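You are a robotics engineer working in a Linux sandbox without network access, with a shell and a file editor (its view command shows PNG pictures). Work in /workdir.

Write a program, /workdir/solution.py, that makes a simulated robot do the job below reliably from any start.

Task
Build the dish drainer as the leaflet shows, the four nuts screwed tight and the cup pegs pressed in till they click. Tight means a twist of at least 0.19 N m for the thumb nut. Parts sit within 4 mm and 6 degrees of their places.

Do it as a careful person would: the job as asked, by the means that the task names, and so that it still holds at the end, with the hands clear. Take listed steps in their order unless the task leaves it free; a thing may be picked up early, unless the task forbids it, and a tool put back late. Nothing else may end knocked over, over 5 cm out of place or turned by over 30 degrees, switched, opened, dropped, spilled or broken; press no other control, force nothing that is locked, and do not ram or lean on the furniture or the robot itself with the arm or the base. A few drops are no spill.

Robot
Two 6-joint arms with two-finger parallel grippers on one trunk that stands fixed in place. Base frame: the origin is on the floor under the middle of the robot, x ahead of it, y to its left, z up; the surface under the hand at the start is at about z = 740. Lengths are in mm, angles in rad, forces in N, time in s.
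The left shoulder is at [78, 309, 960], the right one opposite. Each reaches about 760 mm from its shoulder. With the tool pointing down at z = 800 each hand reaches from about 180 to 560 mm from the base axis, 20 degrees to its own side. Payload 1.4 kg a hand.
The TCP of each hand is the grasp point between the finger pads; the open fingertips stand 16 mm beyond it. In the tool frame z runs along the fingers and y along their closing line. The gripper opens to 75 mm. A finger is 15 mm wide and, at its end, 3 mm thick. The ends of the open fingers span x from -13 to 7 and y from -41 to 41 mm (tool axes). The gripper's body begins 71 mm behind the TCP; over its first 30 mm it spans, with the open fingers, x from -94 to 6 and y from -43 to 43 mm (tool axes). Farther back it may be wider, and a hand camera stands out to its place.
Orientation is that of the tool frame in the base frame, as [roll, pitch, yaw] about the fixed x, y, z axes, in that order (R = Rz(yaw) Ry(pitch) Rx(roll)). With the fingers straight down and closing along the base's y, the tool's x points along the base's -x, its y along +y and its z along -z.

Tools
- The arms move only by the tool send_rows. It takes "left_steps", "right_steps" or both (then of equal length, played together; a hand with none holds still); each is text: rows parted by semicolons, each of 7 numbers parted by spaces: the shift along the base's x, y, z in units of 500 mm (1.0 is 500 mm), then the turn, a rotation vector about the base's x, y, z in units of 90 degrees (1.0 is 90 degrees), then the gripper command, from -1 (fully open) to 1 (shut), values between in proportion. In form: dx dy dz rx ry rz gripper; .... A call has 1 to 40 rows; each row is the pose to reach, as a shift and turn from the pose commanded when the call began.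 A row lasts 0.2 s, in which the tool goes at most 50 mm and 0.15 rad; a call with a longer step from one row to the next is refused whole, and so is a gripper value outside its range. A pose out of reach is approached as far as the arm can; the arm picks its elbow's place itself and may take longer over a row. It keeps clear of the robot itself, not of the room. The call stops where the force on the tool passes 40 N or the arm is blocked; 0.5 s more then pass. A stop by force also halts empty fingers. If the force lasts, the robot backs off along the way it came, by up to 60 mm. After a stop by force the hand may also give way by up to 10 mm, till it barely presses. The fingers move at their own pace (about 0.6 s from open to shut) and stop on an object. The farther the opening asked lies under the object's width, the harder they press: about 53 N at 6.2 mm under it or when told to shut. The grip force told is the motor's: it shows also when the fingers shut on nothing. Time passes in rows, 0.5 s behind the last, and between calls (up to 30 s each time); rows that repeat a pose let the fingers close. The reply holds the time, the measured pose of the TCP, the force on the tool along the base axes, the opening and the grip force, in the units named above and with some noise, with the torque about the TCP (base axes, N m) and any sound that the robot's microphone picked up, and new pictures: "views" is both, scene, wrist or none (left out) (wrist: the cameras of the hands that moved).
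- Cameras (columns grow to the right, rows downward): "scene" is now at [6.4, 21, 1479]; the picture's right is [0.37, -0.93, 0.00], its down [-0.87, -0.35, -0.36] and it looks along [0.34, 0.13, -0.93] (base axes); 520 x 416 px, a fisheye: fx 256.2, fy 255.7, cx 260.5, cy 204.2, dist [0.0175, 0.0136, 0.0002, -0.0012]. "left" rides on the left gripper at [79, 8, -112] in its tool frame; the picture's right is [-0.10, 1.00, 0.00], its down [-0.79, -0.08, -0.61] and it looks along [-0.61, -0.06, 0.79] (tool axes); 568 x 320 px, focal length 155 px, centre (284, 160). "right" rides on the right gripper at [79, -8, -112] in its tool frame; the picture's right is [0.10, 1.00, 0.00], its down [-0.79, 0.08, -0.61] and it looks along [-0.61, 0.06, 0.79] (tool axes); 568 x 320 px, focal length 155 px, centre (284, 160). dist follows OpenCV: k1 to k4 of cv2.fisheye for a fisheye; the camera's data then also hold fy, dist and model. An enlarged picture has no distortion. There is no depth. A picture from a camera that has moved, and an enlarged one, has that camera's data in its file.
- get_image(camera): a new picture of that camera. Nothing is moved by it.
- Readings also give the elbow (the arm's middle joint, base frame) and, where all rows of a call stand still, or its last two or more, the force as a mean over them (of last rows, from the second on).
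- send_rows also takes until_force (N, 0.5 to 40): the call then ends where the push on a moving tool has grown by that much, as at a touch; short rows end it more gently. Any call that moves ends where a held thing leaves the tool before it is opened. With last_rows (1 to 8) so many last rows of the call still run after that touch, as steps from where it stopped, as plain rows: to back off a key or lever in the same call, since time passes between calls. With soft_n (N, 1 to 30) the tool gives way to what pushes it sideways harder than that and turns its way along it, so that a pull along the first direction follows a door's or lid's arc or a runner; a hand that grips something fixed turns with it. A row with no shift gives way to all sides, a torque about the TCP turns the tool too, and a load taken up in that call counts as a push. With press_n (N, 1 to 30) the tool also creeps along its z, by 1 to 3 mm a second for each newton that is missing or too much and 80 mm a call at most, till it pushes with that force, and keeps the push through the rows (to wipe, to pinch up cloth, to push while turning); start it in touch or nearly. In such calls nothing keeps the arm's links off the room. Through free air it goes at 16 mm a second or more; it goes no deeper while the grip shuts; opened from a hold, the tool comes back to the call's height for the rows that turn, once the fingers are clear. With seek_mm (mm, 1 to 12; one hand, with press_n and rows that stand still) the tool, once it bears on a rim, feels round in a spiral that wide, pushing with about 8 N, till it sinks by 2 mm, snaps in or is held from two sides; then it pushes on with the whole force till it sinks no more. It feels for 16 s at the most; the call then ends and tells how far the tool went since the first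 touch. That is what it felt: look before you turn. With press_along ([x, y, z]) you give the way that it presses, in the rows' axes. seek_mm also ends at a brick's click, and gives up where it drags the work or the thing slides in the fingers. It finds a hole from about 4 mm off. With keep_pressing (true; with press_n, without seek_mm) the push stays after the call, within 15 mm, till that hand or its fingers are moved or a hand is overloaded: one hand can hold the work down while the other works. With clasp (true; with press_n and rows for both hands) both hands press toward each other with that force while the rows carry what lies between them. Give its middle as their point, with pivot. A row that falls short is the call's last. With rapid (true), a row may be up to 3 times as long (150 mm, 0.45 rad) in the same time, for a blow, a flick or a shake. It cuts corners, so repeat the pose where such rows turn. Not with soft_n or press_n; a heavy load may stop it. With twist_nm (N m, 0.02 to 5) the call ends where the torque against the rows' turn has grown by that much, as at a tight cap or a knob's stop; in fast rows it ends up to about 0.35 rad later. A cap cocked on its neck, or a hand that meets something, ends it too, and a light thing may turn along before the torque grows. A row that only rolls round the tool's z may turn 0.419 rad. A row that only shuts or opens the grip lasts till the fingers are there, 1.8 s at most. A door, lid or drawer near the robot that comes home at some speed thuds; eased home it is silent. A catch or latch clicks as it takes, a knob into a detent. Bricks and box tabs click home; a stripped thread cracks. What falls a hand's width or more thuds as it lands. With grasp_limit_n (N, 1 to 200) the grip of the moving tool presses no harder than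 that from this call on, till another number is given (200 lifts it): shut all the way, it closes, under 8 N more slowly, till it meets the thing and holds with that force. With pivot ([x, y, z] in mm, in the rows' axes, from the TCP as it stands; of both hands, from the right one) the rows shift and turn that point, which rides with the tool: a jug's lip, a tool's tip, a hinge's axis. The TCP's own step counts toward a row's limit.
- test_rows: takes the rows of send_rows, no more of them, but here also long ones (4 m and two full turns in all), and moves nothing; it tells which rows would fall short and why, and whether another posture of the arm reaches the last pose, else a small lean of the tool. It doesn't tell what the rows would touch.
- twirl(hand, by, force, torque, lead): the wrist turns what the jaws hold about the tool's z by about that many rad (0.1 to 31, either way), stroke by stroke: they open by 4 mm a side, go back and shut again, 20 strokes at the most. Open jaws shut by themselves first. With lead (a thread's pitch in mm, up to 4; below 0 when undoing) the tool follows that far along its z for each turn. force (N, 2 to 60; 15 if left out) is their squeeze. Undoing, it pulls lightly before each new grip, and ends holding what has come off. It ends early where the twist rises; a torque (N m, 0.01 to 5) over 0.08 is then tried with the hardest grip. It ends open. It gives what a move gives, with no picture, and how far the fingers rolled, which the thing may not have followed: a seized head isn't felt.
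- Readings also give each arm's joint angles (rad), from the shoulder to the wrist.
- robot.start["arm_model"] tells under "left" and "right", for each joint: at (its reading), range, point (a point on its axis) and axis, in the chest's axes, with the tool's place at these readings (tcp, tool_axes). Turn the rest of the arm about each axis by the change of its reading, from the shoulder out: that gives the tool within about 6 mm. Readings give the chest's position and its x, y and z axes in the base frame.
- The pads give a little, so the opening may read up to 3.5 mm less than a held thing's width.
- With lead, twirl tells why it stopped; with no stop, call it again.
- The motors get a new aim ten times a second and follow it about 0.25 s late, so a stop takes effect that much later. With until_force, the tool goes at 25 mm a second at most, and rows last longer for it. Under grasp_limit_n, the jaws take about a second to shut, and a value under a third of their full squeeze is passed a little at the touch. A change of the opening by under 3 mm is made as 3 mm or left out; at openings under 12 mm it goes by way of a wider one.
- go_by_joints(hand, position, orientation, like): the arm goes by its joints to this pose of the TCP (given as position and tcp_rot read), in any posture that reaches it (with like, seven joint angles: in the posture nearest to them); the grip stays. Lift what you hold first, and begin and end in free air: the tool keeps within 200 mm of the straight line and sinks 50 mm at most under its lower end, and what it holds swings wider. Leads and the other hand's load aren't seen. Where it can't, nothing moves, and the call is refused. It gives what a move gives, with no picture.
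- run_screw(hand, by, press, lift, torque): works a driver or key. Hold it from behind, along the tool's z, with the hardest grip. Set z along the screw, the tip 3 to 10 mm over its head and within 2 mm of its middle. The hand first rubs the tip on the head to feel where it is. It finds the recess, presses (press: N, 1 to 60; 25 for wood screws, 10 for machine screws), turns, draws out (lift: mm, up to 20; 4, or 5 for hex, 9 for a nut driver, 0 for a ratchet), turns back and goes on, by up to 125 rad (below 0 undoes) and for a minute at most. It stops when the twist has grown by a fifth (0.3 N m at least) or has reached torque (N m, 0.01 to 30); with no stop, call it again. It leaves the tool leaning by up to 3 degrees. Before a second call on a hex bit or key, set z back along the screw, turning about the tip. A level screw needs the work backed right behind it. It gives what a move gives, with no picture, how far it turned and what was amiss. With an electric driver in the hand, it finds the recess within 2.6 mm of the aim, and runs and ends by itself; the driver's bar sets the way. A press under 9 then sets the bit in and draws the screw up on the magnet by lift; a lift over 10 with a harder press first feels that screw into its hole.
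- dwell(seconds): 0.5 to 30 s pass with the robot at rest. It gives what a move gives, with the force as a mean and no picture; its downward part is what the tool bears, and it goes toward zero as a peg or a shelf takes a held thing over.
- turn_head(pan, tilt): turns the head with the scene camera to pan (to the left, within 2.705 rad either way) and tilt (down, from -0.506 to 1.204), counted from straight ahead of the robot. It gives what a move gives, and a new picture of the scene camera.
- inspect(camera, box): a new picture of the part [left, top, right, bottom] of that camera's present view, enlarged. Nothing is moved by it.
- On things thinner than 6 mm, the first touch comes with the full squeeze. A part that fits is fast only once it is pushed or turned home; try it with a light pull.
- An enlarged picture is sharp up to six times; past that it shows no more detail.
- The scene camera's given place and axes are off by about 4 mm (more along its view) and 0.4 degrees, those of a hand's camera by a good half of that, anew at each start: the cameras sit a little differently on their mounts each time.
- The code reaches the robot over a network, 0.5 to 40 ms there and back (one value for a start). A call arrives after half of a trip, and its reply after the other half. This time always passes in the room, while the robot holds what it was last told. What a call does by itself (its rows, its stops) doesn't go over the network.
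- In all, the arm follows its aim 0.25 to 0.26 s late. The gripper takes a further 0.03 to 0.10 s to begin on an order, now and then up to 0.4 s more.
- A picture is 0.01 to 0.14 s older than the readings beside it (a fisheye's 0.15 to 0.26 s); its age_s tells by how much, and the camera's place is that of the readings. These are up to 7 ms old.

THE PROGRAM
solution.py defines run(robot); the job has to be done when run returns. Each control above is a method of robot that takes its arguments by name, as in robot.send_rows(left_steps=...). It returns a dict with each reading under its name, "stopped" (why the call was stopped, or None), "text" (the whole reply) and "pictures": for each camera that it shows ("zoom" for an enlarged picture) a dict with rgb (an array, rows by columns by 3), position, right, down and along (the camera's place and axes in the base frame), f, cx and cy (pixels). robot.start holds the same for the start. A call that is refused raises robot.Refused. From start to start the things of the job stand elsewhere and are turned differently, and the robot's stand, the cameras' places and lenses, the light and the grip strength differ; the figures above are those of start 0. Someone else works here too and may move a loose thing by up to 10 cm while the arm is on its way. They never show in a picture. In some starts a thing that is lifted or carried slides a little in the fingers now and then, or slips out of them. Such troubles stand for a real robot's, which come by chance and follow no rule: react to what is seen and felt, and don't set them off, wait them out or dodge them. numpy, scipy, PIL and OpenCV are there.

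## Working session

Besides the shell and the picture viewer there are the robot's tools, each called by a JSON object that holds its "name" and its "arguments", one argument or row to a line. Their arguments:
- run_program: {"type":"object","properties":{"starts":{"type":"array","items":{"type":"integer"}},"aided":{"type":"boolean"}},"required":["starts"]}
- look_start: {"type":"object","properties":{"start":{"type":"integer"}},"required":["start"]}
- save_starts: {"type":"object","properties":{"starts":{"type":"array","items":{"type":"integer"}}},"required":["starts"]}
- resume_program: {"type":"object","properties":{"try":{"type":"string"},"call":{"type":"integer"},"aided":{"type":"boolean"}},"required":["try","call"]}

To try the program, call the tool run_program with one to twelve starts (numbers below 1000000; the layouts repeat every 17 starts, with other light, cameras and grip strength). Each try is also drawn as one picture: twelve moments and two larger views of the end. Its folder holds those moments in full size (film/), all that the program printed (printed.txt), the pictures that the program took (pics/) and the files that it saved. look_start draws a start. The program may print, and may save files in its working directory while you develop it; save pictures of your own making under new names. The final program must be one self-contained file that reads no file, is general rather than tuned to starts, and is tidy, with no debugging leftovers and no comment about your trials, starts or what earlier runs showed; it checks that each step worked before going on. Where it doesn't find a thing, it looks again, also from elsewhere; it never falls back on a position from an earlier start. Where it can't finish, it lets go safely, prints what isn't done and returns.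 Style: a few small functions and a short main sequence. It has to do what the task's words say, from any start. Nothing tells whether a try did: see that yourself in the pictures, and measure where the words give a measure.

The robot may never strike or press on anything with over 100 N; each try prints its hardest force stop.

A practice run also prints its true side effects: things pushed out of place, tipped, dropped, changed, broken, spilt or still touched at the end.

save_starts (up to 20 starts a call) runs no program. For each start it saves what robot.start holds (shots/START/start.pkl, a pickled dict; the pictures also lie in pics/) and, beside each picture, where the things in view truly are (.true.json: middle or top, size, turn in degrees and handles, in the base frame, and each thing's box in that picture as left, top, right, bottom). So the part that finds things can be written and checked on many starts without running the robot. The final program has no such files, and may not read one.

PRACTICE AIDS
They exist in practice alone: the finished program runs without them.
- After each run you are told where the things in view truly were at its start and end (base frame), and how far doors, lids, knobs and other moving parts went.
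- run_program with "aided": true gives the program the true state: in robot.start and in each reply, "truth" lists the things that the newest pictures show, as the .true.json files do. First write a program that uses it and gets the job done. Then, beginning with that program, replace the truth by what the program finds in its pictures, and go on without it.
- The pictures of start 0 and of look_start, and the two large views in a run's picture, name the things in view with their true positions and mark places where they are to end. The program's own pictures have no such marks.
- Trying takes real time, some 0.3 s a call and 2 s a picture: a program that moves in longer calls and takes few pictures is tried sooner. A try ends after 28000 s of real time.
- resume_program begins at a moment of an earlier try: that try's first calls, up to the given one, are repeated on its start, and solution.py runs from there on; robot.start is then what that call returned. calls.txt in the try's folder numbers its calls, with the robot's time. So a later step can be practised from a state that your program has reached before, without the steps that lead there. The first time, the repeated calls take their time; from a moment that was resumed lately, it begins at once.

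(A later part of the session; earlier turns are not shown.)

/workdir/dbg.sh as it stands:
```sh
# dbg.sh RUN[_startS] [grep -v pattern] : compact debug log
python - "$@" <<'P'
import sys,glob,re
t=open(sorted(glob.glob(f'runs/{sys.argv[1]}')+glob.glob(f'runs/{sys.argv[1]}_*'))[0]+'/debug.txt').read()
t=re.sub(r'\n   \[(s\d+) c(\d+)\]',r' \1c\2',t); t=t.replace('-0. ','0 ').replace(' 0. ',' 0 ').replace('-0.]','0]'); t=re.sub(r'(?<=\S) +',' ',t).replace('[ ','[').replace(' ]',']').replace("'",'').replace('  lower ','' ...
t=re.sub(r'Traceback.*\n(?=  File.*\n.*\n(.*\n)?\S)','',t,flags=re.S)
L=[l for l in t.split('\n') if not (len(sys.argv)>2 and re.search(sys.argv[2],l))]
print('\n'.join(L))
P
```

```bash
cd /workdir && cat src/h_skills.py
```

```text
# ---------------------------------------------------------------- handling the parts

SNUG = (0.3, 0.3, 0.3, 1e-3, 1e-3, 1e-3)


def look(world, hand, traced, slack, spots, steps=()):
    """Fits some bodies to a new picture of the hand's camera and to enlargements of some spots (body, points)."""
    view, scene = hand.view(), world.scene()
    slack = [loose(hand.wrist, 1.5 * PLAY)] + slack
    for body, nudges in steps:
        best_nudge(view, [b for b in traced if b.rides_on(body)], body, nudges, scene, spacing=3)
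    fit([view], traced, slack, scene, (4, 3, 2), 3)
    views = [view] + [v for v in (enlarge(world.robot, hand.name, view, apply(b.pose, p)) for b, p in spots) if v]
    share, _ = fit(views, traced, slack, scene, (5, 3, 2))
    hand.keep_play()
    if traced[0].kind == "rail" and abs(shift := lengthwise(views[-1], traced[0], scene)) > 20:
        traced[0].local, share[traced[0]] = traced[0].local @ frame((shift, 0, 0)), 0
    debug("  look", {b.kind: round(float(s), 2) for b, s in share.items()}, *[f"{b.kind}:{gap(T, b.local) * K}" for b, T, _ in slack])  # DEV
    snap(views, traced, world, traced[0].kind)  # DEV
    return share


def around(body):
    return body, skin(body.kind)


def root_of(body):
    return body if body.parent is None else root_of(body.parent)


def landmarks(world, body):
    """The thing on the table that a body rides on, and the large parts built onto that."""
    root = root_of(body)
    return [b for b in world.family(root) if b is root or b.kind in ("rail", "pot")]


def lose(world, part):
    part.put(part.pose)
    world.lost.add(part)
    world.untight = [nut for nut in world.untight if nut is not part]


def look_at(world, hand, part, search_mm, search_rad=0.06):
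    """Finds exactly where a standing part is."""
    root, *others = landmarks(world, part)
    own = [part] if part.solids and part is not root else []
    others = [b for b in others if b is not part]
    slack = [sliding(root, 4, 0.05)] + [loose(b, 0.7, 0.7, 0.5, 0.01, 0.01, 0.01) for b in own] + [loose(b, SNUG) for b in others]
    count = search_mm // 2 * 2 + 1
    steps = lattice((search_mm, count), (search_mm, count), 0, 0, 0, 0 if root.kind in ROUND else (search_rad, int(search_rad * 40) * 2 + 1))
    share = look(world, hand, own + [root] + others, slack, [around((own + [root])[0])], [(root, steps)])
    if max(share[b] for b in [root] + others) < 0.4:
        world.lost |= {root} - {world.base}
        raise Trouble(f"the {root.kind} is not where it was")
    if own and share[part] < 0.4:
        lose(world, part)
        raise Trouble(f"the {part.kind} is not where it was")


def come_down(hand, pose):
    """Brings the open fingers down to a pose, or as near as they get without bearing on anything."""
    idle = hand.force[2]
    hand.settle(pose, within=0.6)
    if hand.force[2] - idle > 5:
        debug("  touch", hand.force, hand.pose[2, 3] - pose[2, 3])  # DEV
        hand.settle(raised(pose, hand.pose[2, 3] - pose[2, 3] + 3.5), within=0.6)


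def approach(world, hand, part, pose):
    """Finds a part, and brings the open fingers round it: to a pose that moves with it."""
    grip, on_part = GRIPS[part.kind], inv(part.pose) @ pose
    travel(world, hand, raised(pose, grip.lift + 10), grip.opening)
    for height, search_mm in ((18, 16), (0, 4)):
        look_at(world, hand, part, search_mm)
        come_down(hand, raised(part.pose @ on_part, height))
    debug("  there", part.kind, hand.force, gap(part.pose @ on_part, hand.pose) * K)  # DEV


def close(hand, newtons):
    hand.set_opening(0, grasp_limit_n=newtons)
    hand.send([hand.aim] * (4 if newtons < 10 else 2))


def take(world, plan):
    """Grips a part and lifts it clear of its seat."""
    hand, part, grip = plan.hand, plan.part, GRIPS[plan.part.kind]
    approach(world, hand, part, plan.take)
    close(hand, 8)
    hand.pinch.local, hand.snapped, hand.origin = frame(PAD), False, (part.local, part.parent)
    hand.held, part.parent, part.local = part, hand.pinch, inv(plan.hold @ frame(PAD))
    axis = part.pose[:3, 2]
    hand.set_opening(0, grasp_limit_n=200 if axis[2] > 0.995 else 14)
    hand.go(shifted(hand.pose, axis * grip.lift / axis[2]), 10)
    hand.set_opening(0, grasp_limit_n=200)
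    debug("  lifted", part.kind, hand.opening, hand.force)  # DEV
    if hand.opening > grip.width + 3:
        raise Trouble(f"the {part.kind} sits askew in the {hand.name} hand")


def foot_of(part):
    return skin(part.kind)[skin(part.kind)[:, 2] < 25]


def sight(world, hand, parent, wide):
    """Finds how the held part sits in the fingers, and where the thing is that it goes into."""
    part = hand.held
    neighbours = landmarks(world, parent) if parent else []
    edge_on = "hoop" in part.kind
    slack = [(hand.pinch, frame(PAD), [1.5, 0.3, 1.5, 0.008, 0.001 if edge_on else 0.04, 0.008])]
    slack += [sliding(parent, 1.5, 0.01)] if parent else []
    slack += [loose(b, SNUG) for b in neighbours[1:]]
    steps = [(hand.pinch, lattice((6, 9), 0, (4, 5), 0, 0 if edge_on else (0.12, 9), 0))] + [(b, lattice((14, 15), (14, 15), 0, 0, 0, (0.03, 5))) for b in neighbours[:1]]
    spots = [around(part)] if part.kind in ("rail", "nut") else [(part, np.vstack([foot_of(part), foot_of(part) - 20 * UP]))]
    share = look(world, hand, [part] + neighbours, slack, spots, steps * wide)
    if share[part] < 0.3 or (parent and share[parent] < 0.25):
        raise Trouble(f"the {part.kind} or its place is not to be seen")


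def shaken(T, about, row, size):
    """A pose on a rosette round T, of that size in mm."""
    way = size * np.sin(1.257 * row) * np.array([np.cos(0.27 * row), np.sin(0.27 * row), 0])
    return shifted(turned(T, UP * 0.005 * size * np.sin(1.7 * row), about), way)


def line_up(world, hand, goal, parent):
    """Aims the held part at a pose on a parent, going by what the camera sees of both.
    A fading shake frees the joints each time, so that the mean of what they leave can be taken out."""
    part, left = hand.held, []
    for i in range(6):
        sight(world, hand, parent, i == 0)
        target = parent.pose @ goal if parent else goal
        miss = norm(apply(target, foot_of(part)) - apply(part.pose, foot_of(part))).max()
        debug("  miss", gap(target, part.pose) * K)  # DEV
        left += [gap(hand.aim, hand.read)] * (i > 0)
        aim = hand.reading_at(target @ inv(part.pose) @ hand.pose)
        hand.slide(nudged(aim, -np.mean(left, 0)) if left else aim, 8, hold=0)
        if not parent or (i > 1 and miss < 3):
            return
        hand.send([shaken(hand.aim, part.place, row + 6 * i, 3 - 0.3 * row) for row in range(11)])


def lower(hand, floor, shake):
    """Lowers the part till it rests, shaking it where it enters or sticks."""
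    part, level, rows = hand.held, hand.aim, itertools.count()
    top, idle, depth, stuck = part.place[2], hand.force[2], 0, 0
    while stuck < (6 if shake else 2):
        before = part.place[2]
        entering = shake and depth < 9
        end = top - before + (4 if entering or stuck else np.clip(before - floor, 4, 6))
        path = np.linspace(end - 4.5 if stuck else depth, end, 13 if entering or (shake and stuck) else 3)[1:]
        sizes = shake * (len(path) > 2) * np.minimum(np.arange(len(path))[::-1] / 2, 1)
        hand.send([shaken(raised(level, -z), part.place, next(rows), size) for z, size in zip(path, sizes)])
        depth, stuck = end, stuck + 1 if before - part.place[2] < 1.2 or hand.force[2] - idle > 6 else 0
        debug("  lower %.1f" % (part.place[2] - floor), stuck, "%.1f" % hand.force[2], end=";")  # DEV
        if stuck and part.place[2] - floor < (7 if part.kind == "peg" else 3.5):
            break
    debug()  # DEV


def correct_depth(hand, error):
    """A picture tells the way to the held part better than its distance. A touch has shown its height to be out by so much."""
    part = hand.held
    ray = part.place - hand.camera.place
    pose = shifted(part.pose, -error * ray / ray[2])
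    hand.pinch.local = frame(PAD)
    part.put(pose, hand.pinch)


def release(world, hand, pose, parent):
    part = hand.held
    hand.send([raised(hand.aim, max(hand.read[2, 3] - hand.aim[2, 3] - 2, 0))])
    hand.held, part.parent, part.local = None, parent, pose
    world.untight += [part] * (part.kind == "nut" and parent is not None)
    hand.set_opening(hand.opening + 8)
    hand.go(raised(hand.pose, 22), 10)


def insert(world, hand, goal, parent):
    """Lowers the held part into its place. Where it comes to rest on the rim instead, that tells how to aim better.
    A nut is first set on the tip of its stud on purpose, since seat and tip lie too close together to tell apart."""
    part, grip = hand.held, GRIPS[hand.held.kind]
    floor = (parent.pose @ goal)[2, 3]
    for aside, farther in [(6, 0)] * (part.kind == "nut") + [(0, mm) for mm in (0, 0, 0, 2.5, -2.5, 5, -5)]:
        ahead = unit((part.place - hand.camera.place) * (1, 1, 0)) @ parent.pose[:3, :3]
        line_up(world, hand, shifted(goal, grip.entry * UP + farther * ahead + aside * np.cross(UP, ahead)), parent)
        correct_depth(hand, 0)
        lower(hand, *((floor + grip.rim, 0) if aside else (floor, 3)))
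        sight(world, hand, parent, True)
        debug("  seated", aside, farther, gap(parent.pose @ goal, part.pose) * K)  # DEV
        *across, height = part.place - (parent.pose @ goal)[:3, 3]
        if not aside and height < grip.seated and norm(across) < 6 and np.ptp(apply(part.pose, foot_of(part) * (1, 1, 0))[:, 2]) < 7.5:
            return
        if grip.rim and abs(height - grip.rim) < 8:
            correct_depth(hand, height - grip.rim)
        hand.go(raised(hand.pose, floor + grip.entry + 4 - part.place[2]), 6)
    if hand.origin[1] is None:
        hand.errand = hand.origin
    raise Trouble(f"the {part.kind} does not go into its place")


def give(world, hand, goal, parent):
    """Sets the held part into its place on a parent, or onto the table."""
    part, grip = hand.held, GRIPS[hand.held.kind]
    entry = grip.entry if parent else 12
    variants = goal @ turns_of(part.kind)
    poses = (parent.pose if parent else np.eye(4)) @ variants @ inv(part.pose) @ hand.pose
    cost = Room(world).cost(hand, poses, grip.width + 6, entry)
    goal = variants[cost.argmin()]
    travel(world, hand, raised(poses[cost.argmin()], entry + 3))
    if parent:
        insert(world, hand, goal, parent)
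    else:
        line_up(world, hand, raised(goal, entry), None)
        lower(hand, goal[2, 3], 0)
    if part.kind == "peg" and parent:
        press(hand)
    release(world, hand, goal, parent)
    look_at(world, hand, part, 4)


def carry(world, plan, goal, parent):
    plan.hand.errand = goal, parent
    take(world, plan)
    give(world, plan.hand, goal, parent)


def back_off(world, hand):
    """After a setback: notes what has slipped, lets go of what is not being carried, and lifts the hand."""
    part = hand.held
    if part and hand.opening < THINNEST:
        hand.held, place = None, part.place
        part.local, part.parent = hand.origin
        if norm((part.place - place)[:2]) > 15:
            lose(world, part)
    hand.send([hand.read])
    if not hand.held and hand.grip > 0.9:
        hand.set_opening(hand.opening + 8)
    for height in (40, 25, 10):
        if hand.pose[2, 3] < TABLE_Z + 150 and np.isfinite(strain(hand.joints_to(raised(hand.pose, height)), 0.02)):
            return hand.go(raised(hand.pose, height), 8)


def press(hand):
    """Pushes the held peg down, harder and harder, till it clicks."""
    for newtons in range(8, 33, 3):
        if not hand.snapped:
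            hand.push(-newtons * UP)
            debug("  press", newtons, "%.1f" % (hand.held.place[2] - TABLE_Z - FLOOR), hand.force, hand.snapped)  # DEV
    hand.push(-2 * UP)
    if not hand.snapped:
        raise Trouble("a peg does not click")


def screw(world, nut):
    """Turns a nut down its stud, stroke by stroke. Once it is snug, a slow stroke has to meet the full twist."""
    base, seat = world.base, frame((*nut.local[:2, 3], FLOOR + RAIL_HEIGHT))
    turn, snug, stops = 0.0, False, 0
    cost, hand, tilt, first, last = plan_strokes(Room(world, [nut]), world.hands, (base.pose @ seat)[:3, 3])
    debug("strokes", cost, np.degrees([tilt, first, last]))  # DEV
    if np.isinf(cost):
        raise Trouble("there is no room to turn a nut")

    def at(heading):
        return grasp(nut.place + GRIPS["nut"].height * UP, heading, tilt)

    def sweep(a, b, pace, **options):
        return hand.glide(lambda u: hand.reading_at(at(a + (b - a) * u)), pace, **options)["stopped"]

    approach(world, hand, nut, at(first))
    while turn < 60:
        close(hand, 200 if snug else 25)
        if abs(hand.opening - GRIPS["nut"].width) > 2.5:
            raise Trouble("the fingers have missed a nut")
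        stopped = sweep(first, first - 0.35, 6, twist_nm=0.27) if snug else sweep(first, last, 24, twist_nm=0.2)
        now = first - wrap(first - yaw_of(hand.pose @ frame(rotation=DOWN)) - 1) - 1
        debug("  stroke", np.degrees(first - now).round(), (hand.reply[hand.name + "_torque"][2] * 100).__round__(), "!" * bool(stopped), end=";")  # DEV
        hand.set_opening(35)
        turn += first - now
        left = max(nut.local[2, 3] - seat[2, 3] - (first - now) / (2 * np.pi), 0)
        nut.local = raised(seat, left)
        if snug:
            before = base.pose
            look_at(world, hand, nut, 8, 0.3)
            debug("  turns %.2f" % (turn / 6.283), "base", gap(before, base.pose) * K)  # DEV
            stops = stops + 1 if stopped or gap(before, base.pose)[5] < -0.06 else 0
            if stops >= (1 if left < 0.7 else 3):
                return hand.go(raised(hand.pose, 22), 10)
        snug = bool(stopped) or (not snug and left == 0)
        sweep(now, first, 24)
    raise Trouble("a nut does not get tight")


def drag(world, plan, thing, shift):
    """Slides a thing over the table."""
    hand = plan.hand
    approach(world, hand, plan.part, plan.take)
    close(hand, 8)
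    close(hand, 200)
    start = hand.pose
    hand.go(shifted(start, shift), 8)
    hand.settle(shifted(start, shift), within=3, tries=2)
    debug("  pulled", thing.kind, hand.force, hand.opening, hand.pose[:3, 3] - start[:3, 3])  # DEV
    thing.local = shifted(thing.local, (hand.pose - start)[:3, 3] * (1, 1, 0))
    hand.send([hand.read])
    hand.set_opening(hand.opening + 14)
    hand.go(raised(hand.pose, 25), 10)
    look_at(world, hand, thing, 16)


def slide_base(world, jobs, stay=()):
    """Pulls the base to where the jobs are in easy reach, after clearing its way."""
    base = world.base
    shift, in_way = plan_shift(world, jobs, stay)
    debug("shift", shift, [b.kind for b in in_way])  # DEV
    path = distance_to(hull_mask(np.vstack([extent([base]), extent([base]) + shift]))) < 10
    for thing in in_way:
        cost, plan, spot = plan_rest(world, thing, avoid=path)
        if cost > 7:
            return slide_base(world, jobs, [*stay, thing])
        debug("rest", thing.kind, thing.place, spot[:3, 3], cost, plan.hand.name)  # DEV
        carry(world, plan, spot, None)
    plan = plan_drag(world, base, shift) if shift.any() else NO_WAY
    if plan.hand:
        drag(world, plan, base, shift)
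```

```bash
cd /workdir && ls runs | tail -14; for s in 34 44; do echo "=== $s"; bash dbg.sh 043_start$s 'share|^find|^check|zero|camera' | tail -32 | cut -c1-260; done
```

```text
041_start9
042_start16
043_start34
043_start36
043_start38
043_start39
043_start40
043_start41
043_start42
043_start44
043_start45
043_start47
043_start50
043_start77
=== 34
156.0 5 ; stroke 155.0 1 ; stroke 156.0 2 ; stroke 156.0 -2 ; stroke 155.0 5 ; stroke 156.0 3 ; stroke 156.0 3 ; stroke 155.0 8 ; stroke 156.0 8 ; stroke 156.0 3 ; stroke 155.0 6 ; stroke 156.0 7 ; stroke 156.0 7 ; stroke 155.0 14 ; stroke 18.0 20 ; look {nut:
  TRUE nut stand [-1.3 2.7 -0.4] tilt 0 rel [-0.1 -0.5 -0.4]
  turns 6.10 base [-2.1 0.9 0 0 0 -13.]
1.0 -5 !; stroke 5.0 -13 !; look {nut: 0.76, base: 0.97, rail: 0.99} wrist:[0.3 0 0.2 -1. -0.5 1.5] base:[-1.8 1.2 0 0 0 -5.3] nut:[0.5 -0.3 -0.2 -0.4 1.1 0.2] rail:[0.1 -0.1 0 0 0 0] rail:[0.1 0.1 0 0 -0.1 0] s60c649
  TRUE nut stand [-1.2 3.3 -0.4] tilt 0 rel [0.1 -0.1 -0.4]
  turns 6.12 base [-1.8 1.2 0 0 0 -5.3]
CHECKPOINT nut2 650
plan nut 0.6633890475354989 right [359.2 169.7 740.] [125. 78. 35.]
  look {nut: 0.77} wrist:[0.7 -0.5 0.5 7.9 8.3 -3.] nut:[3.9 -1.7 0 0 0 0] s61c658
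  TRUE nut stand [1.7 7.9 0] tilt 0 
  look {nut: 0.69} wrist:[0.1 -0.1 0.2 2.4 -0.2 -1.1] nut:[0.9 0.2 0 0 0 0] s62c662
  TRUE nut stand [1. 8.6 0] tilt 0 
  touch [-2.6 -5.9 13.2] 1.5888090850976369
  there nut [-0.2 -0.6 0.1] [-2.6 -0.4 -4.6 6.2 4.2 0.2]
  lifted nut 24.7 [2.7 3.5 -0.5]
  look {nut: 0.09, base: 0.8, rail: 0.89} wrist:[0.1 -1.1 -1.3 0.8 11.3 -1.3] pinch:[0 0 -0.1 0 -0.1 0] base:[0.4 1.2 0 0 0 2.9] rail:[-0.1 0.1 0 0 0 0.1] rail:[0 0.1 0 0 0 0.1] s63c678
  TRUE nut held [0.8 -1.5 2.8] tilt 0 rel [4.6 0.6 2.8]
SETBACK the nut or its place is not to be seen [<lambda>, build, add_part, carry, give, insert, line_up, sight] 678
  look {nut: 0.1, base: 0.77, rail: 0.92} wrist:[-0.1 -0.9 -1.1 -4.1 10.4 -2.] pinch:[-0.1 0 -0.2 -0.1 0.6 0.1] base:[0.1 1. 0 0 0 1.3] rail:[0 0 0 0 0 0] rail:[0 0.2 -0.1 0 0.1 0.2] s65c697
  TRUE nut held [1.5 -2. 2.7] tilt 1 rel [5. 0.2 2.7]
SETBACK the nut or its place is not to be seen [<lambda>, build, give, insert, line_up, sight] 697
  look {nut: 0.08, base: 0.78, rail: 0.93} wrist:[-0.3 -0.4 -0.8 -0.7 7. -2.3] pinch:[0 0 -0.1 0 0.1 0] base:[-0.1 0.4 0 0 0 0.7] rail:[0 -0.1 0 0 0 -0.1] rail:[0 0.1 0 0 0 0.1] s67c716
  TRUE nut held [3.1 -1.1 2.1] tilt 1 rel [4.2 1.3 2.1]
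SETBACK the nut or its place is not to be seen [<lambda>, build, give, insert, line_up, sight] 716
  look {nut: 0.11, base: 0.55, rail: 0.96} wrist:[-0.6 -0.9 -1.4 -4.7 9.1 -0.1] pinch:[0 0 -0.1 0 0.1 0] base:[-0.9 -0.2 0 0 0 -0.8] rail:[0.3 0 -0.2 0 0.2 0] rail:[0.1 0 0 0 0.1 -0.2] s69c735
  TRUE nut held [5.1 4.5 1.7] tilt 0 rel [-0.5 3.4 1.7]
SETBACK the nut or its place is not to be seen [<lambda>, build, give, insert, line_up, sight] 735
  look {nut: 0.08, base: 0.71, rail: 0.98} wrist:[-0.4 0.1 -0.9 1.1 9. -0.4] pinch:[-0.2 0 -0.3 0 0.2 0] base:[0.1 0 0 0 0 -0.1] rail:[0.2 0 0 0 -0.1 0] rail:[0 0 0 0 0 -0.1] s71c754
  TRUE nut held [5.2 0.6 1.5] tilt 1 rel [3.3 3.6 1.5]
SETBACK the nut or its place is not to be seen [<lambda>, build, give, insert, line_up, sight] 754
VERDICT 4 of 17: rail 1.0/0, rail 0.4/0, nut 0.5/0, nut 0.3/0

=== 44
155.0 5 ; stroke 155.0 5 ; stroke 155.0 1 ; stroke 155.0 3 ; stroke 155.0 3 ; stroke 155.0 5 ; stroke 155.0 5 ; stroke 155.0 10 ; stroke 155.0 4 ; stroke 155.0 7 ; stroke 155.0 11 ; stroke 155.0 0 ; stroke 155.0 0 ; stroke 155.0 8 ; stroke 18.0 19 ; look {nut:
  TRUE nut stand [-6. -7.1 -0.4] tilt 0 rel [-0.1 -1. -0.4]
  turns 6.08 base [-2.2 0.2 0 0 0 -27.7]
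1.0 1 !; stroke 7.0 -11 !; look {nut: 0.72, base: 0.91, rail: 0.98} wrist:[0.4 0.2 0.1 -1.9 -0.5 1.8] base:[-2.1 2. 0 0 0 -21.9] nut:[0.8 -0.1 -0.3 0.2 0.9 -0.4] rail:[-0.1 0 0.1 0 0 0.1] rail:[0.1 0.1 0 0 0 -0.2] s69c764
  TRUE nut stand [-6.2 -7.1 -0.5] tilt 0 rel [0 0.5 -0.5]
  turns 6.10 base [-2.1 2. 0 0 0 -21.9]
CHECKPOINT nut1 765
plan nut 1.0365472252047303 right [634. -216.1 740.] [125. -2. 35.]
  look {nut: 0.94} wrist:[0.1 0 0.1 -1.3 -1.8 0] nut:[-0.3 0.3 0 0 0 0] s70c772
  TRUE nut stand [-0.6 -8.3 0] tilt 0 
  look {nut: 0.97} wrist:[0.2 0 0.2 -0.5 -1.4 -0.3] nut:[-0.6 0.1 0 0 0 0] s71c779
  TRUE nut stand [0 -8.3 0] tilt 0 
  touch [-8.3 -1.8 5.] 0.462834847407521
  there nut [-3.2 -0.8 0.3] [-3.7 -0.1 -3.8 0.5 -4.7 -3.6]
  lifted nut 24.3 [4.8 0.7 -1.]
  look {nut: 0.08, base: 0.77, rail: 0.83} wrist:[-0.2 -0.5 -2.2 8.4 6.7 -0.8] pinch:[0.5 0 0.1 -0.1 0.3 0.1] base:[0.7 1. 0 0 0 6.5] rail:[-0.1 0.1 -0.1 0 0 0.2] rail:[0 -0.2 -0.1 0 0.4 -0.5] s72c797
  TRUE nut held [-5.6 -8.1 6.8] tilt 0 rel [0.2 0.4 6.8]
SETBACK the nut or its place is not to be seen [<lambda>, build, add_part, carry, give, insert, line_up, sight] 797
  look {nut: 0.04, base: 0.82, rail: 0.87} wrist:[-0.9 -0.6 -1.5 6.7 6.2 -2.7] pinch:[0.2 0 0 -0.1 0.7 0.1] base:[-0.2 0.5 0 0 0 2.2] rail:[-0.1 0 -0.1 0 -0.1 0.1] rail:[0 -0.1 -0.1 0 0.3 -0.3] s74c815
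  TRUE nut held [-5.3 -8.3 6.5] tilt 0 rel [0.6 -0.1 6.5]
SETBACK the nut or its place is not to be seen [<lambda>, build, give, insert, line_up, sight] 815
  look {nut: 0.04, base: 0.85, rail: 0.85} wrist:[-0.6 -0.3 -1.6 4. 6.3 -3.6] pinch:[0.1 0 0.1 0 0 0] base:[0.2 0.5 0 0 0 1.3] rail:[0 0 -0.1 0 -0.1 0.1] rail:[0 -0.1 -0.1 0 0.3 -0.2] s76c833
  TRUE nut held [-4.2 -8.7 6.2] tilt 1 rel [0.8 0.4 6.2]
SETBACK the nut or its place is not to be seen [<lambda>, build, give, insert, line_up, sight] 833
  look {nut: 0.03, base: 0.43, rail: 0.86} wrist:[0.1 -0.9 -2.8 -2.2 9.7 -3.2] pinch:[0.3 0 0.2 0.1 -1.1 -0.1] base:[-1.3 1.4 0 0 0 2.9] rail:[0.1 0 0 0 -0.2 0.1] rail:[0 -0.2 -0.2 0 0.3 -0.2] s78c851
  TRUE nut held [-4.3 -6.9 7.] tilt 1 rel [0.3 -1.5 7.]
SETBACK the nut or its place is not to be seen [<lambda>, build, give, insert, line_up, sight] 851
  look {nut: 0.09, base: 0.52, rail: 0.87} wrist:[-0.2 -0.5 -1. -0.8 2.9 -3.] pinch:[0.2 0 0.2 0.1 -0.4 -0.1] base:[-0.2 0.6 0 0 0 0.1] rail:[0 0 0 0 -0.2 0.1] rail:[0.2 -0.1 -0.1 0 0.3 -0.3] s80c870
  TRUE nut held [-2.7 -6.3 6.3] tilt 1 rel [-0.1 -0.4 6.3]
SETBACK the nut or its place is not to be seen [<lambda>, build, give, insert, line_up, sight] 870
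VERDICT 5 of 17: rail 0.2/0, rail 0.2/0, nut 1.0/0, nut 1.4/0, nut 1.4/0
```

```bash
cd /workdir && for s in 34 36 38 39 40 41 42 44 45 47 50 77; do echo "=== $s"; bash dbg.sh 043_start$s | grep -E 'SETBACK|VERDICT' | cut -c1-300 | uniq | head -9; done
```

```text
=== 34
SETBACK the nut or its place is not to be seen [<lambda>, build, add_part, carry, give, insert, line_up, sight] 678
SETBACK the nut or its place is not to be seen [<lambda>, build, give, insert, line_up, sight] 697
SETBACK the nut or its place is not to be seen [<lambda>, build, give, insert, line_up, sight] 716
SETBACK the nut or its place is not to be seen [<lambda>, build, give, insert, line_up, sight] 735
SETBACK the nut or its place is not to be seen [<lambda>, build, give, insert, line_up, sight] 754
VERDICT 4 of 17: rail 1.0/0, rail 0.4/0, nut 0.5/0, nut 0.3/0
=== 36
SETBACK the tall hoop is not in the right hand [<lambda>, build, add_part, carry, take, go, slide, glide, _logged, send] 1020
SETBACK no tall hoop is to be found [<lambda>, build, add_part] 1104
SETBACK no tall hoop is to be found [<lambda>, build, add_part] 1187
SETBACK the tall hoop is not in the right hand [<lambda>, build, add_part, carry, take, set_opening, _logged, send] 1228
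SETBACK no tall hoop is to be found [<lambda>, build, add_part] 1312
VERDICT 8 of 17: rail 0.3/0, rail 0.9/0, tall 3.8/4, tall 0.5/0, nut 1.3/0, nut 0.5/0, nut 1.3/0, nut 0.7/0
=== 38
SETBACK the tall hoop is not in the right hand [<lambda>, build, add_part, carry, take, go, slide, glide, _logged, send] 1111
SETBACK no tall hoop is to be found [<lambda>, build, add_part] 1196
SETBACK no tall hoop is to be found [<lambda>, build, add_part] 1278
SETBACK no tall hoop is to be found [<lambda>, build, add_part] 1360
SETBACK no tall hoop is to be found [<lambda>, build, add_part] 1442
VERDICT 8 of 17: rail 0.6/0, rail 0.9/0, tall 1.5/2, tall 2.7/3, nut 0.3/0, nut 0.4/0, nut 0.7/0, nut 0.6/0
=== 39
SETBACK the nut does not go into its place [<lambda>, build, add_part, carry, give, insert] 744
SETBACK the tall hoop is not in the right hand [<lambda>, build, add_part, carry, give, travel, move, swing, glide, _logged, send] 1295
SETBACK no hand can bring a low hoop to its place [<lambda>, build, add_part] 1381
SETBACK no hand can bring a low hoop to its place [<lambda>, build, add_part] 1396
SETBACK no hand can bring a low hoop to its place [<lambda>, build, add_part] 1407
SETBACK no hand can bring a low hoop to its place [<lambda>, build, add_part] 1418
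SETBACK no hand can bring a low hoop to its place [<lambda>, build, add_part] 1429
VERDICT 9 of 17: rail 0.9/0, rail 1.1/0, tall 3.1/2, tall 2.1/4, tall 1.1/0, nut 1.5/0, nut 1.0/0, nut 1.7/0, nut 0.6/0
=== 40
SETBACK the hoop holder is not where it was [<lambda>, build, add_part, carry, take, approach, look_at] 1357
SETBACK a move was refused: row 1 steps farther than a row can; nothing moved [<lambda>, build, slide_base, drag, _logged, send] 1398
SETBACK a move was refused: row 1 steps farther than a row can; nothing moved [<lambda>, get_ready, back_off, _logged, send] 1400
SETBACK a move was refused: row 1 steps farther than a row can; nothing moved [<lambda>, get_ready, back_off, _logged, send] 1402
SETBACK a move was refused: row 1 steps farther than a row can; nothing moved [<lambda>, get_ready, back_off, _logged, send] 1404
SETBACK a move was refused: row 1 steps farther than a row can; nothing moved [<lambda>, back_off, _logged, send] 1406
VERDICT 11 of 17: rail 0.5/0, rail 0.8/0, tall 3.4/4, tall 3.3/4, tall 3.8/4, low 1.9/4, low 2.1/4, nut 1.0/0, nut 1.1/0, nut 1.0/0, nut 1.8/0
=== 41
SETBACK the rail or its place is not to be seen [<lambda>, build, add_part, carry, give, insert, line_up, sight] 229
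SETBACK the left hand finds no free way to [438. -156. 807.] [<lambda>, build, give, travel, move, plan_route] 245
SETBACK the left hand finds no free way to [438. -156. 807.] [<lambda>, build, give, travel, move, plan_route] 256
SETBACK the left hand finds no free way to [438. -156. 807.] [<lambda>, build, give, travel, move, plan_route] 267
SETBACK the left hand finds no free way to [438. -156. 807.] [<lambda>, build, give, travel, move, plan_route] 278
VERDICT 0 of 17: 
=== 42
SETBACK the pot is not where it was [<lambda>, build, add_part, carry, take, approach, look_at] 1518
VERDICT 13 of 17: rail 1.2/0, rail 0.7/0, tall 4.2/4 BAD(408.0, 97.0, 810.0), tall 0.8/0, tall 4.1/4 BAD(418.0, 164.0, 810.0), low 1.5/2, low 0.6/0, low 0.8/0, pot 1.0/0, divi 1.0/0, nut 1.8/0, nut 0.6/0, nut 0.9/0, nut 1.6/0, peg 1.4/1
=== 44
SETBACK the nut or its place is not to be seen [<lambda>, build, add_part, carry, give, insert, line_up, sight] 797
SETBACK the nut or its place is not to be seen [<lambda>, build, give, insert, line_up, sight] 815
SETBACK the nut or its place is not to be seen [<lambda>, build, give, insert, line_up, sight] 833
SETBACK the nut or its place is not to be seen [<lambda>, build, give, insert, line_up, sight] 851
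SETBACK the nut or its place is not to be seen [<lambda>, build, give, insert, line_up, sight] 870
VERDICT 5 of 17: rail 0.2/0, rail 0.2/0, nut 1.0/0, nut 1.4/0, nut 1.4/0
=== 45
SETBACK the hoop holder is not where it was [<lambda>, build, add_part, drag, approach, look_at] 1052
VERDICT 15 of 17: rail 0.2/0, rail 0.2/0, tall 2.0/1, tall 0.4/0, tall 1.3/1, low 0.3/0, low 2.2/4, low 0.4/0, pot 0.6/0, divi 0.6/0, nut 0.4/0, nut 0.5/0, nut 1.0/0, nut 0.6/0, peg 0.7/1
=== 47
SETBACK the rail is not where it was [<lambda>, build, add_part, carry, take, approach, look_at] 193
SETBACK the pot does not go into its place [<lambda>, build, add_part, carry, give, insert] 1637
VERDICT 14 of 17: rail 1.3/0, rail 1.6/0, tall 2.5/4, tall 2.6/4, tall 4.4/4 BAD(386.0, 155.0, 810.0), low 3.1/4, low 2.1/4, low 2.1/1, pot 0.5/0, divi 1.2/0, nut 1.6/0, nut 0.7/0, nut 1.3/0, nut 0.7/0, peg 1.2/0
=== 50
SETBACK the nut is not in the right hand [<lambda>, build, add_part, carry, take, set_opening, _logged, send] 831
SETBACK the nut is not in the right hand [<lambda>, build, add_part, carry, take, set_opening, _logged, send] 870
SETBACK the fingers have missed a nut [<lambda>, build, screw] 970
VERDICT 15 of 17: rail 0.3/0, rail 0.3/0, tall 3.5/4, tall 0.4/0, tall 2.9/3, low 2.7/4, low 1.5/3, low 1.9/4, pot 0.8/0, divi 2.0/0, nut 0.5/0, nut 0.7/0, nut 0.7/0, nut 0.7/0, peg 1.0/1
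=== 77
SETBACK the nut is not where it was [<lambda>, build, add_part, carry, take, approach, look_at] 715
SETBACK a move was refused: row 1 steps farther than a row can; nothing moved [<lambda>, get_ready, back_off, _logged, send] 716
SETBACK a move was refused: row 1 steps farther than a row can; nothing moved [<lambda>, get_ready, back_off, _logged, send] 717
SETBACK a move was refused: row 1 steps farther than a row can; nothing moved [<lambda>, get_ready, back_off, _logged, send] 718
SETBACK a move was refused: row 1 steps farther than a row can; nothing moved [<lambda>, get_ready, back_off, _logged, send] 719
SETBACK a move was refused: row 1 steps farther than a row can; nothing moved [<lambda>, back_off, _logged, send] 720
VERDICT 5 of 17: rail 1.0/0, rail 0.2/0, nut 0.7/0, nut 0.7/0, nut 0.7/0
```

```bash
cd /workdir && cat sh.py; python sh.py 043_start34 62 63 && cp v/a.png v/b.png && python sh.py 043_start44 71 72
```

```text
import sys,glob,cv2,numpy as np
# sh.py RUN n n n  -> v/a.png (stack of snaps), -g gamma, -z only zoom panels
a=[x for x in sys.argv[2:] if x[0]!='-']; d=sorted(glob.glob(f'runs/{sys.argv[1]}')+glob.glob(f'runs/{sys.argv[1]}_*'))[0]; P=[]
for n in a:
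    im=cv2.imread(f'{d}/s{int(n):03d}.jpg')
    ps=[im] if im.shape[0]!=320 else [im[:,i:i+568] for i in range(0,im.shape[1],568)]
    P+=ps[-1:] if '-z' in sys.argv else ps
if '-g' in sys.argv: P=[(255*(p/255.)**.55).astype(np.uint8) for p in P]
h=max(p.shape[0] for p in P); w=max(p.shape[1] for p in P); c=2 if len(P)<=4 or w>600 or ('-z' not in sys.argv) else 3
M=np.zeros((h*((len(P)+c-1)//c),w*c,3),np.uint8)
for k,p in enumerate(P): M[k//c*h:k//c*h+p.shape[0],k%c*w:k%c*w+p.shape[1]]=p
cv2.imwrite('v/a.png',M)
```

View /workdir/v/b.png

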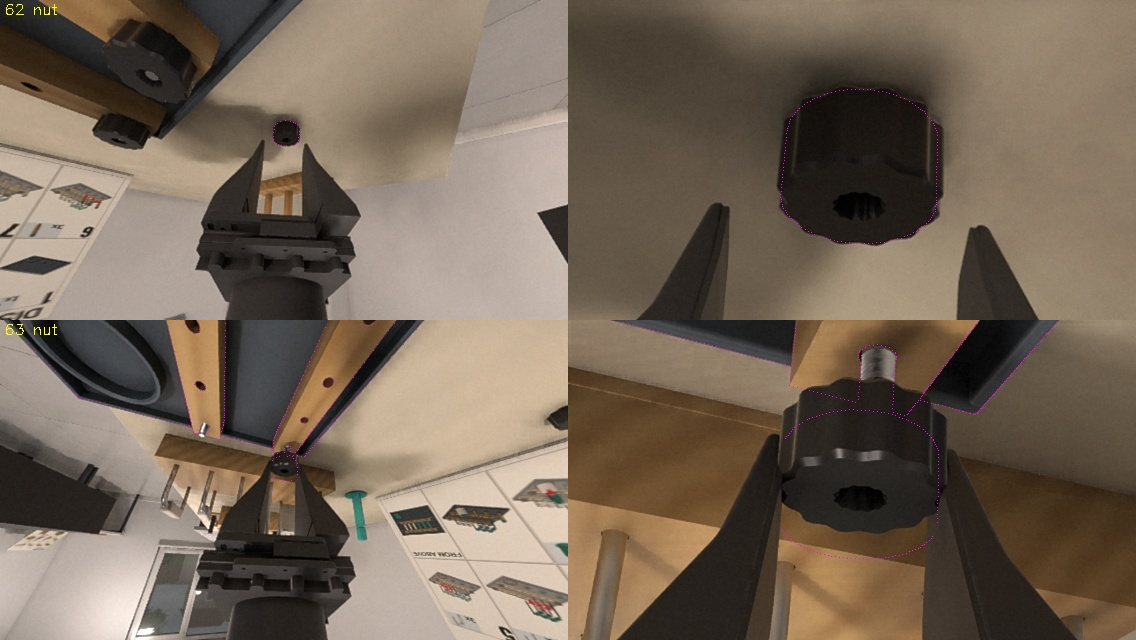

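View /workdir/v/a.png

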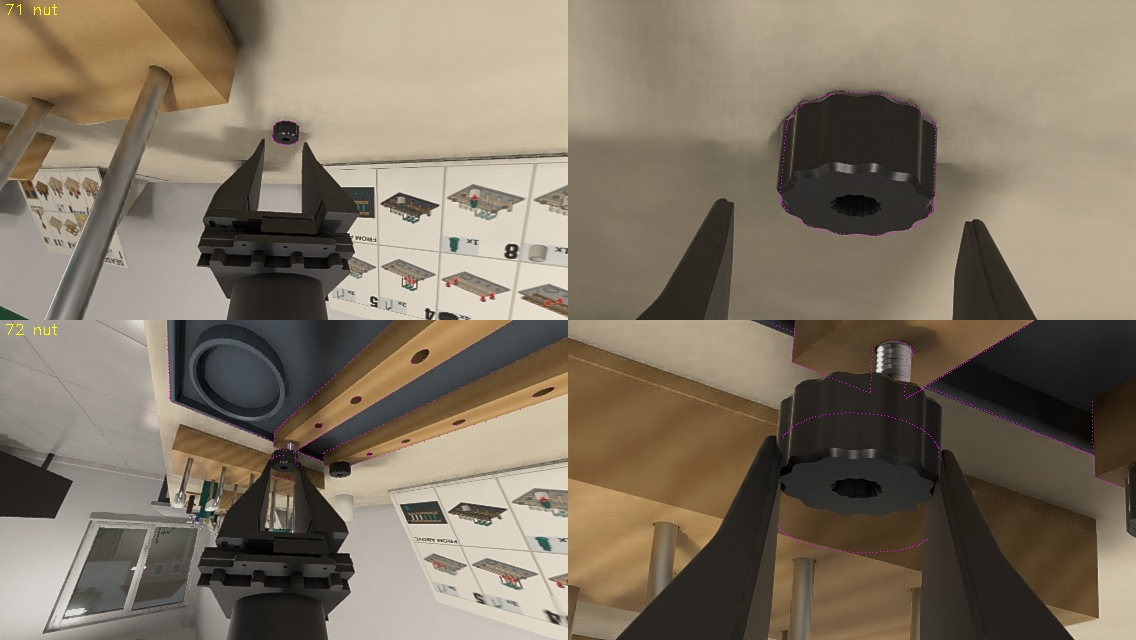

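```bash
cd /workdir && show(){ bash dbg.sh 043_start$1 'share|zero|camera' | sed -E 's/(stroke )?[0-9]+\.0 -?[0-9]+ !?; ?//g; s/ (rail|pot):\[[^]]*\]//g' | grep -B$3 -A$4 -m$5 "$2" | cut -c1-230; }; echo == 77; show 77 SETBACK 8 1 1; echo == 40; show 40 'refused' 22 0 1; echo == 50; show 50 'SETBACK' 14 2 3 | grep -v '^check'
```

```text
== 77
  there nut [-2.1 -2.3 -0.3] [0.5 -1.3 0.5 -0.6 4.8 -3.3]
look {nut: 0.68, base: 0.34, rail: 0.85} wrist:[0.1 -0.2 0.3 2. 1.3 0.7] base:[0.6 -1.3 0 0 0 -6.7] nut:[0 0.1 0 0 0.2 -0.1] s61c705
  TRUE nut stand [-4.9 -2.8 -0.2] tilt 0 rel [0 0.6 -0.2]
  turns 6.06 base [0.6 -1.3 0 0 0 -6.7]
CHECKPOINT nut1 706
plan nut 1.5 left [175. -50.5 740.] [-125. -2. 35.]
  look {nut: 0.0} wrist:[0. 0 0. 0 0. 0.] nut:[0. 0 0. 0 0. 0.] s62c715
  TRUE nut stand [-184. 23.5 -29.] tilt 0 
SETBACK the nut is not where it was [<lambda>, build, add_part, carry, take, approach, look_at] 715
SETBACK a move was refused: row 1 steps farther than a row can; nothing moved [<lambda>, get_ready, back_off, _logged, send] 716
== 40
  there rim [5. -2.2 3.6] [-0.6 0.5 0.1 3.9 -2.3 -6.6]
  pulled base [-12. -4.2 5.8] 4.2 [21.2 23.2 -0.2]
  look {base: 0.96, rail: 0.0} wrist:[-0.4 0.7 -0.3 0.6 1. 0.3] base:[-5.5 2.3 0 0 0 -2.6] s141c1352
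  TRUE base stand [-3.7 -5.4 -21.] tilt 0 
CHECKPOINT low_hoop1 1352
plan low hoop 4.92536870984666 left [356.1 -261.7 745.] [17. 38. 8.8]
  look {low hoop: 0.29, hoop holder: 0.34} wrist:[1.6 0.6 0.7 -14.6 19.4 12.] hoop holder:[-4.4 -0.8 0 0 0 -6.1] low hoop:[0.1 0 0 -0.3 1.6 0.3] s142c1357
  TRUE low hoop stand [-11.1 -4.7 0.5] tilt 0 
SETBACK the hoop holder is not where it was [<lambda>, build, add_part, carry, take, approach, look_at] 1357
check base 0.45 [449.3 24.6 740.]
check peg holder 0.63 [335.8 357.1 740.]
check divider 0.86 [570.7 -291.7 740.]
check pot 0.52 [654.6 -255.5 740.]
find hoop holder 0.62 [379.6 -254.8 740.] s143c1372
CHECKPOINT low_hoop 1372
shift [-100. -30. 0.] []
  look {base: 0.77, rail: 0.95} wrist:[-0.2 0 -1.2 3.9 -3. 2.5] base:[-0.1 1.3 0 0 0 5.6] s144c1377
  TRUE base stand [-4.9 -5.4 -21.] tilt 0 
  look {base: 0.86, rail: 0.97} wrist:[0 0.1 0 2.9 -1.5 -0.5] base:[-0.5 -0.3 0 0 0 0.2] s145c1384
  TRUE base stand [-4.8 -5.9 -21.] tilt 0 
  there rim [0.9 0 -2.] [0.5 0.3 0.7 1.1 0.6 -3.8]
  pulled base [6.8 4.1 0.9] 4.2 [-101.8 -30.9 -0.5]
SETBACK a move was refused: row 1 steps farther than a row can; nothing moved [<lambda>, build, slide_base, drag, _logged, send] 1398
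== 50
  TRUE tall hoop stand [7.1 2. 0] tilt 0 
  there tall hoop [-0.6 -1. 1.7] [-0.4 0.1 -0.9 -1.9 -3.1 -2.9]
  pulled hoop holder [-5.9 -2.3 0.4] 11.0 [21. 23.4 0.6]
  look {hoop holder: 0.67} wrist:[-0.3 -0.3 -0.6 5.4 -1. -0.4] hoop holder:[-2. -2.2 0 0 0 -1.4] s72c805
CHECKPOINT nut1 805
plan nut 1.5616432281697619 right [221.2 -307.4 740.] [125. -2. 35.]
  look {nut: 0.82} wrist:[0.3 0.8 0.2 -11.7 4.7 2.4] nut:[-0.9 5.7 0 0 0 0] s73c811
  TRUE nut stand [3.6 -1.1 0] tilt 0 
  look {nut: 0.8} wrist:[0 0 0 0.1 0 -0.2] nut:[0 -0.1 0 0 0 0] s74c818
  TRUE nut stand [3.7 -1. 0] tilt 0 
STOPPED stopped in row 1 (right hand): the force on the tool passed its limit at 44 N (the readings are from after the stop); the commanded pose is now the measured one
STOPPED stopped in row 1 (right hand): the force on the tool passed its limit at 51 N (the readings are from after the stop); the commanded pose is now the measured one
  touch [0.5 -1. 25.6] 13.932650778174889
  there nut [1. -0.1 -0.8] [2.5 3.4 -23. 28.8 -26.2 4.6]
SETBACK the nut is not in the right hand [<lambda>, build, add_part, carry, take, set_opening, _logged, send] 831
--
CHECKPOINT nut 846
shift [0. 0 0.] []
CHECKPOINT nut1 846
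plan nut 1.5329832720902385 right [216.7 -311. 740.] [125. -2. 35.]
  look {nut: 0.81} wrist:[0.1 0.4 0.1 -7.5 1.1 1.1] nut:[-0.5 2.8 0 0 0 0] s76c850
  TRUE nut stand [3.6 -0.8 0] tilt 0 
  look {nut: 0.88} wrist:[-0.1 0.2 -0.1 -1.6 -0.8 0.9] nut:[0.4 1.2 0 0 0 0] s77c857
  TRUE nut stand [2.3 -1. 0] tilt 0 
STOPPED stopped in row 1 (right hand): the force on the tool passed its limit at 46 N (the readings are from after the stop); the commanded pose is now the measured one
STOPPED stopped in row 1 (right hand): the force on the tool passed its limit at 40 N (the readings are from after the stop); the commanded pose is now the measured one
STOPPED stopped in row 1 (right hand): the force on the tool passed its limit at 52 N (the readings are from after the stop); the commanded pose is now the measured one
STOPPED stopped in row 1 (right hand): the force on the tool passed its limit at 44 N (the readings are from after the stop); the commanded pose is now the measured one
  touch [2.8 -2.9 10.4] 13.634608140356022
  there nut [1. -0.2 3.5] [7.3 8.1 -13.9 -25.2 59.3 0.2]
SETBACK the nut is not in the right hand [<lambda>, build, add_part, carry, take, set_opening, _logged, send] 870
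STOPPED stopped in row 1 (right hand): the force on the tool passed its limit at 48 N (the readings are from after the stop); the commanded pose is now the measured one
--
  look {nut: 0.95, base: 0.63, rail: 0.97} wrist:[-0.4 0.5 -0.4 0.5 0.9 -3.9] pinch:[0 0 0 0.1 2. -0.1] base:[0.6 0.1 0 0 0 -2.5] s88c944
  TRUE nut held [4.6 4. -0.5] tilt 0 rel [0.1 -0.9 -0.5]
  seated 0 0 [0.2 0 -0.5 0.5 5.1 5.3]
  look {nut: 0.83, base: 0.61, rail: 0.95} wrist:[0 0.1 0 -1.1 -1.1 -0.2] base:[0.2 0.4 0 0 0 1.1] nut:[-0.3 0.2 0 0.2 -0.4 -0.1] s89c949
  TRUE nut stand [4.5 3.6 0] tilt 0 rel [0.2 -1.4 0]
CHECKPOINT nut0s 949
strokes 1.1538461538461537 [0 132. -24.]
  look {nut: 0.86, base: 0.39, rail: 0.92} wrist:[0.2 0.1 0.3 2.2 -2.6 1.] base:[-1.8 -0.8 0 0 0 -2.] nut:[0.2 -0.2 -0.1 0.1 0.6 0.2] s90c953
  TRUE nut stand [4. 5.5 -0.1] tilt 0 rel [0.2 -1.1 -0.1]
  look {nut: 0.84, base: 0.42, rail: 0.9} wrist:[0 0.1 -0.1 0.6 0 -0.2] base:[-0.7 0.2 0 0 0 -1.8] nut:[0.2 0 0 -0.1 1.1 0.3] s91c958
  TRUE nut stand [4.3 6.3 -0.1] tilt 0 rel [0.1 -0.9 -0.1]
STOPPED stopped in row 1 (right hand): the force on the tool passed its limit at 46 N (the readings are from after the stop); the commanded pose is now the measured one
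  touch [-4.2 2.4 18.3] 10.9369515354756
  there nut [0.6 1.4 -0.6] [0 0.8 -14.3 -16.3 -13.1 5.4]
SETBACK the fingers have missed a nut [<lambda>, build, screw] 970
```

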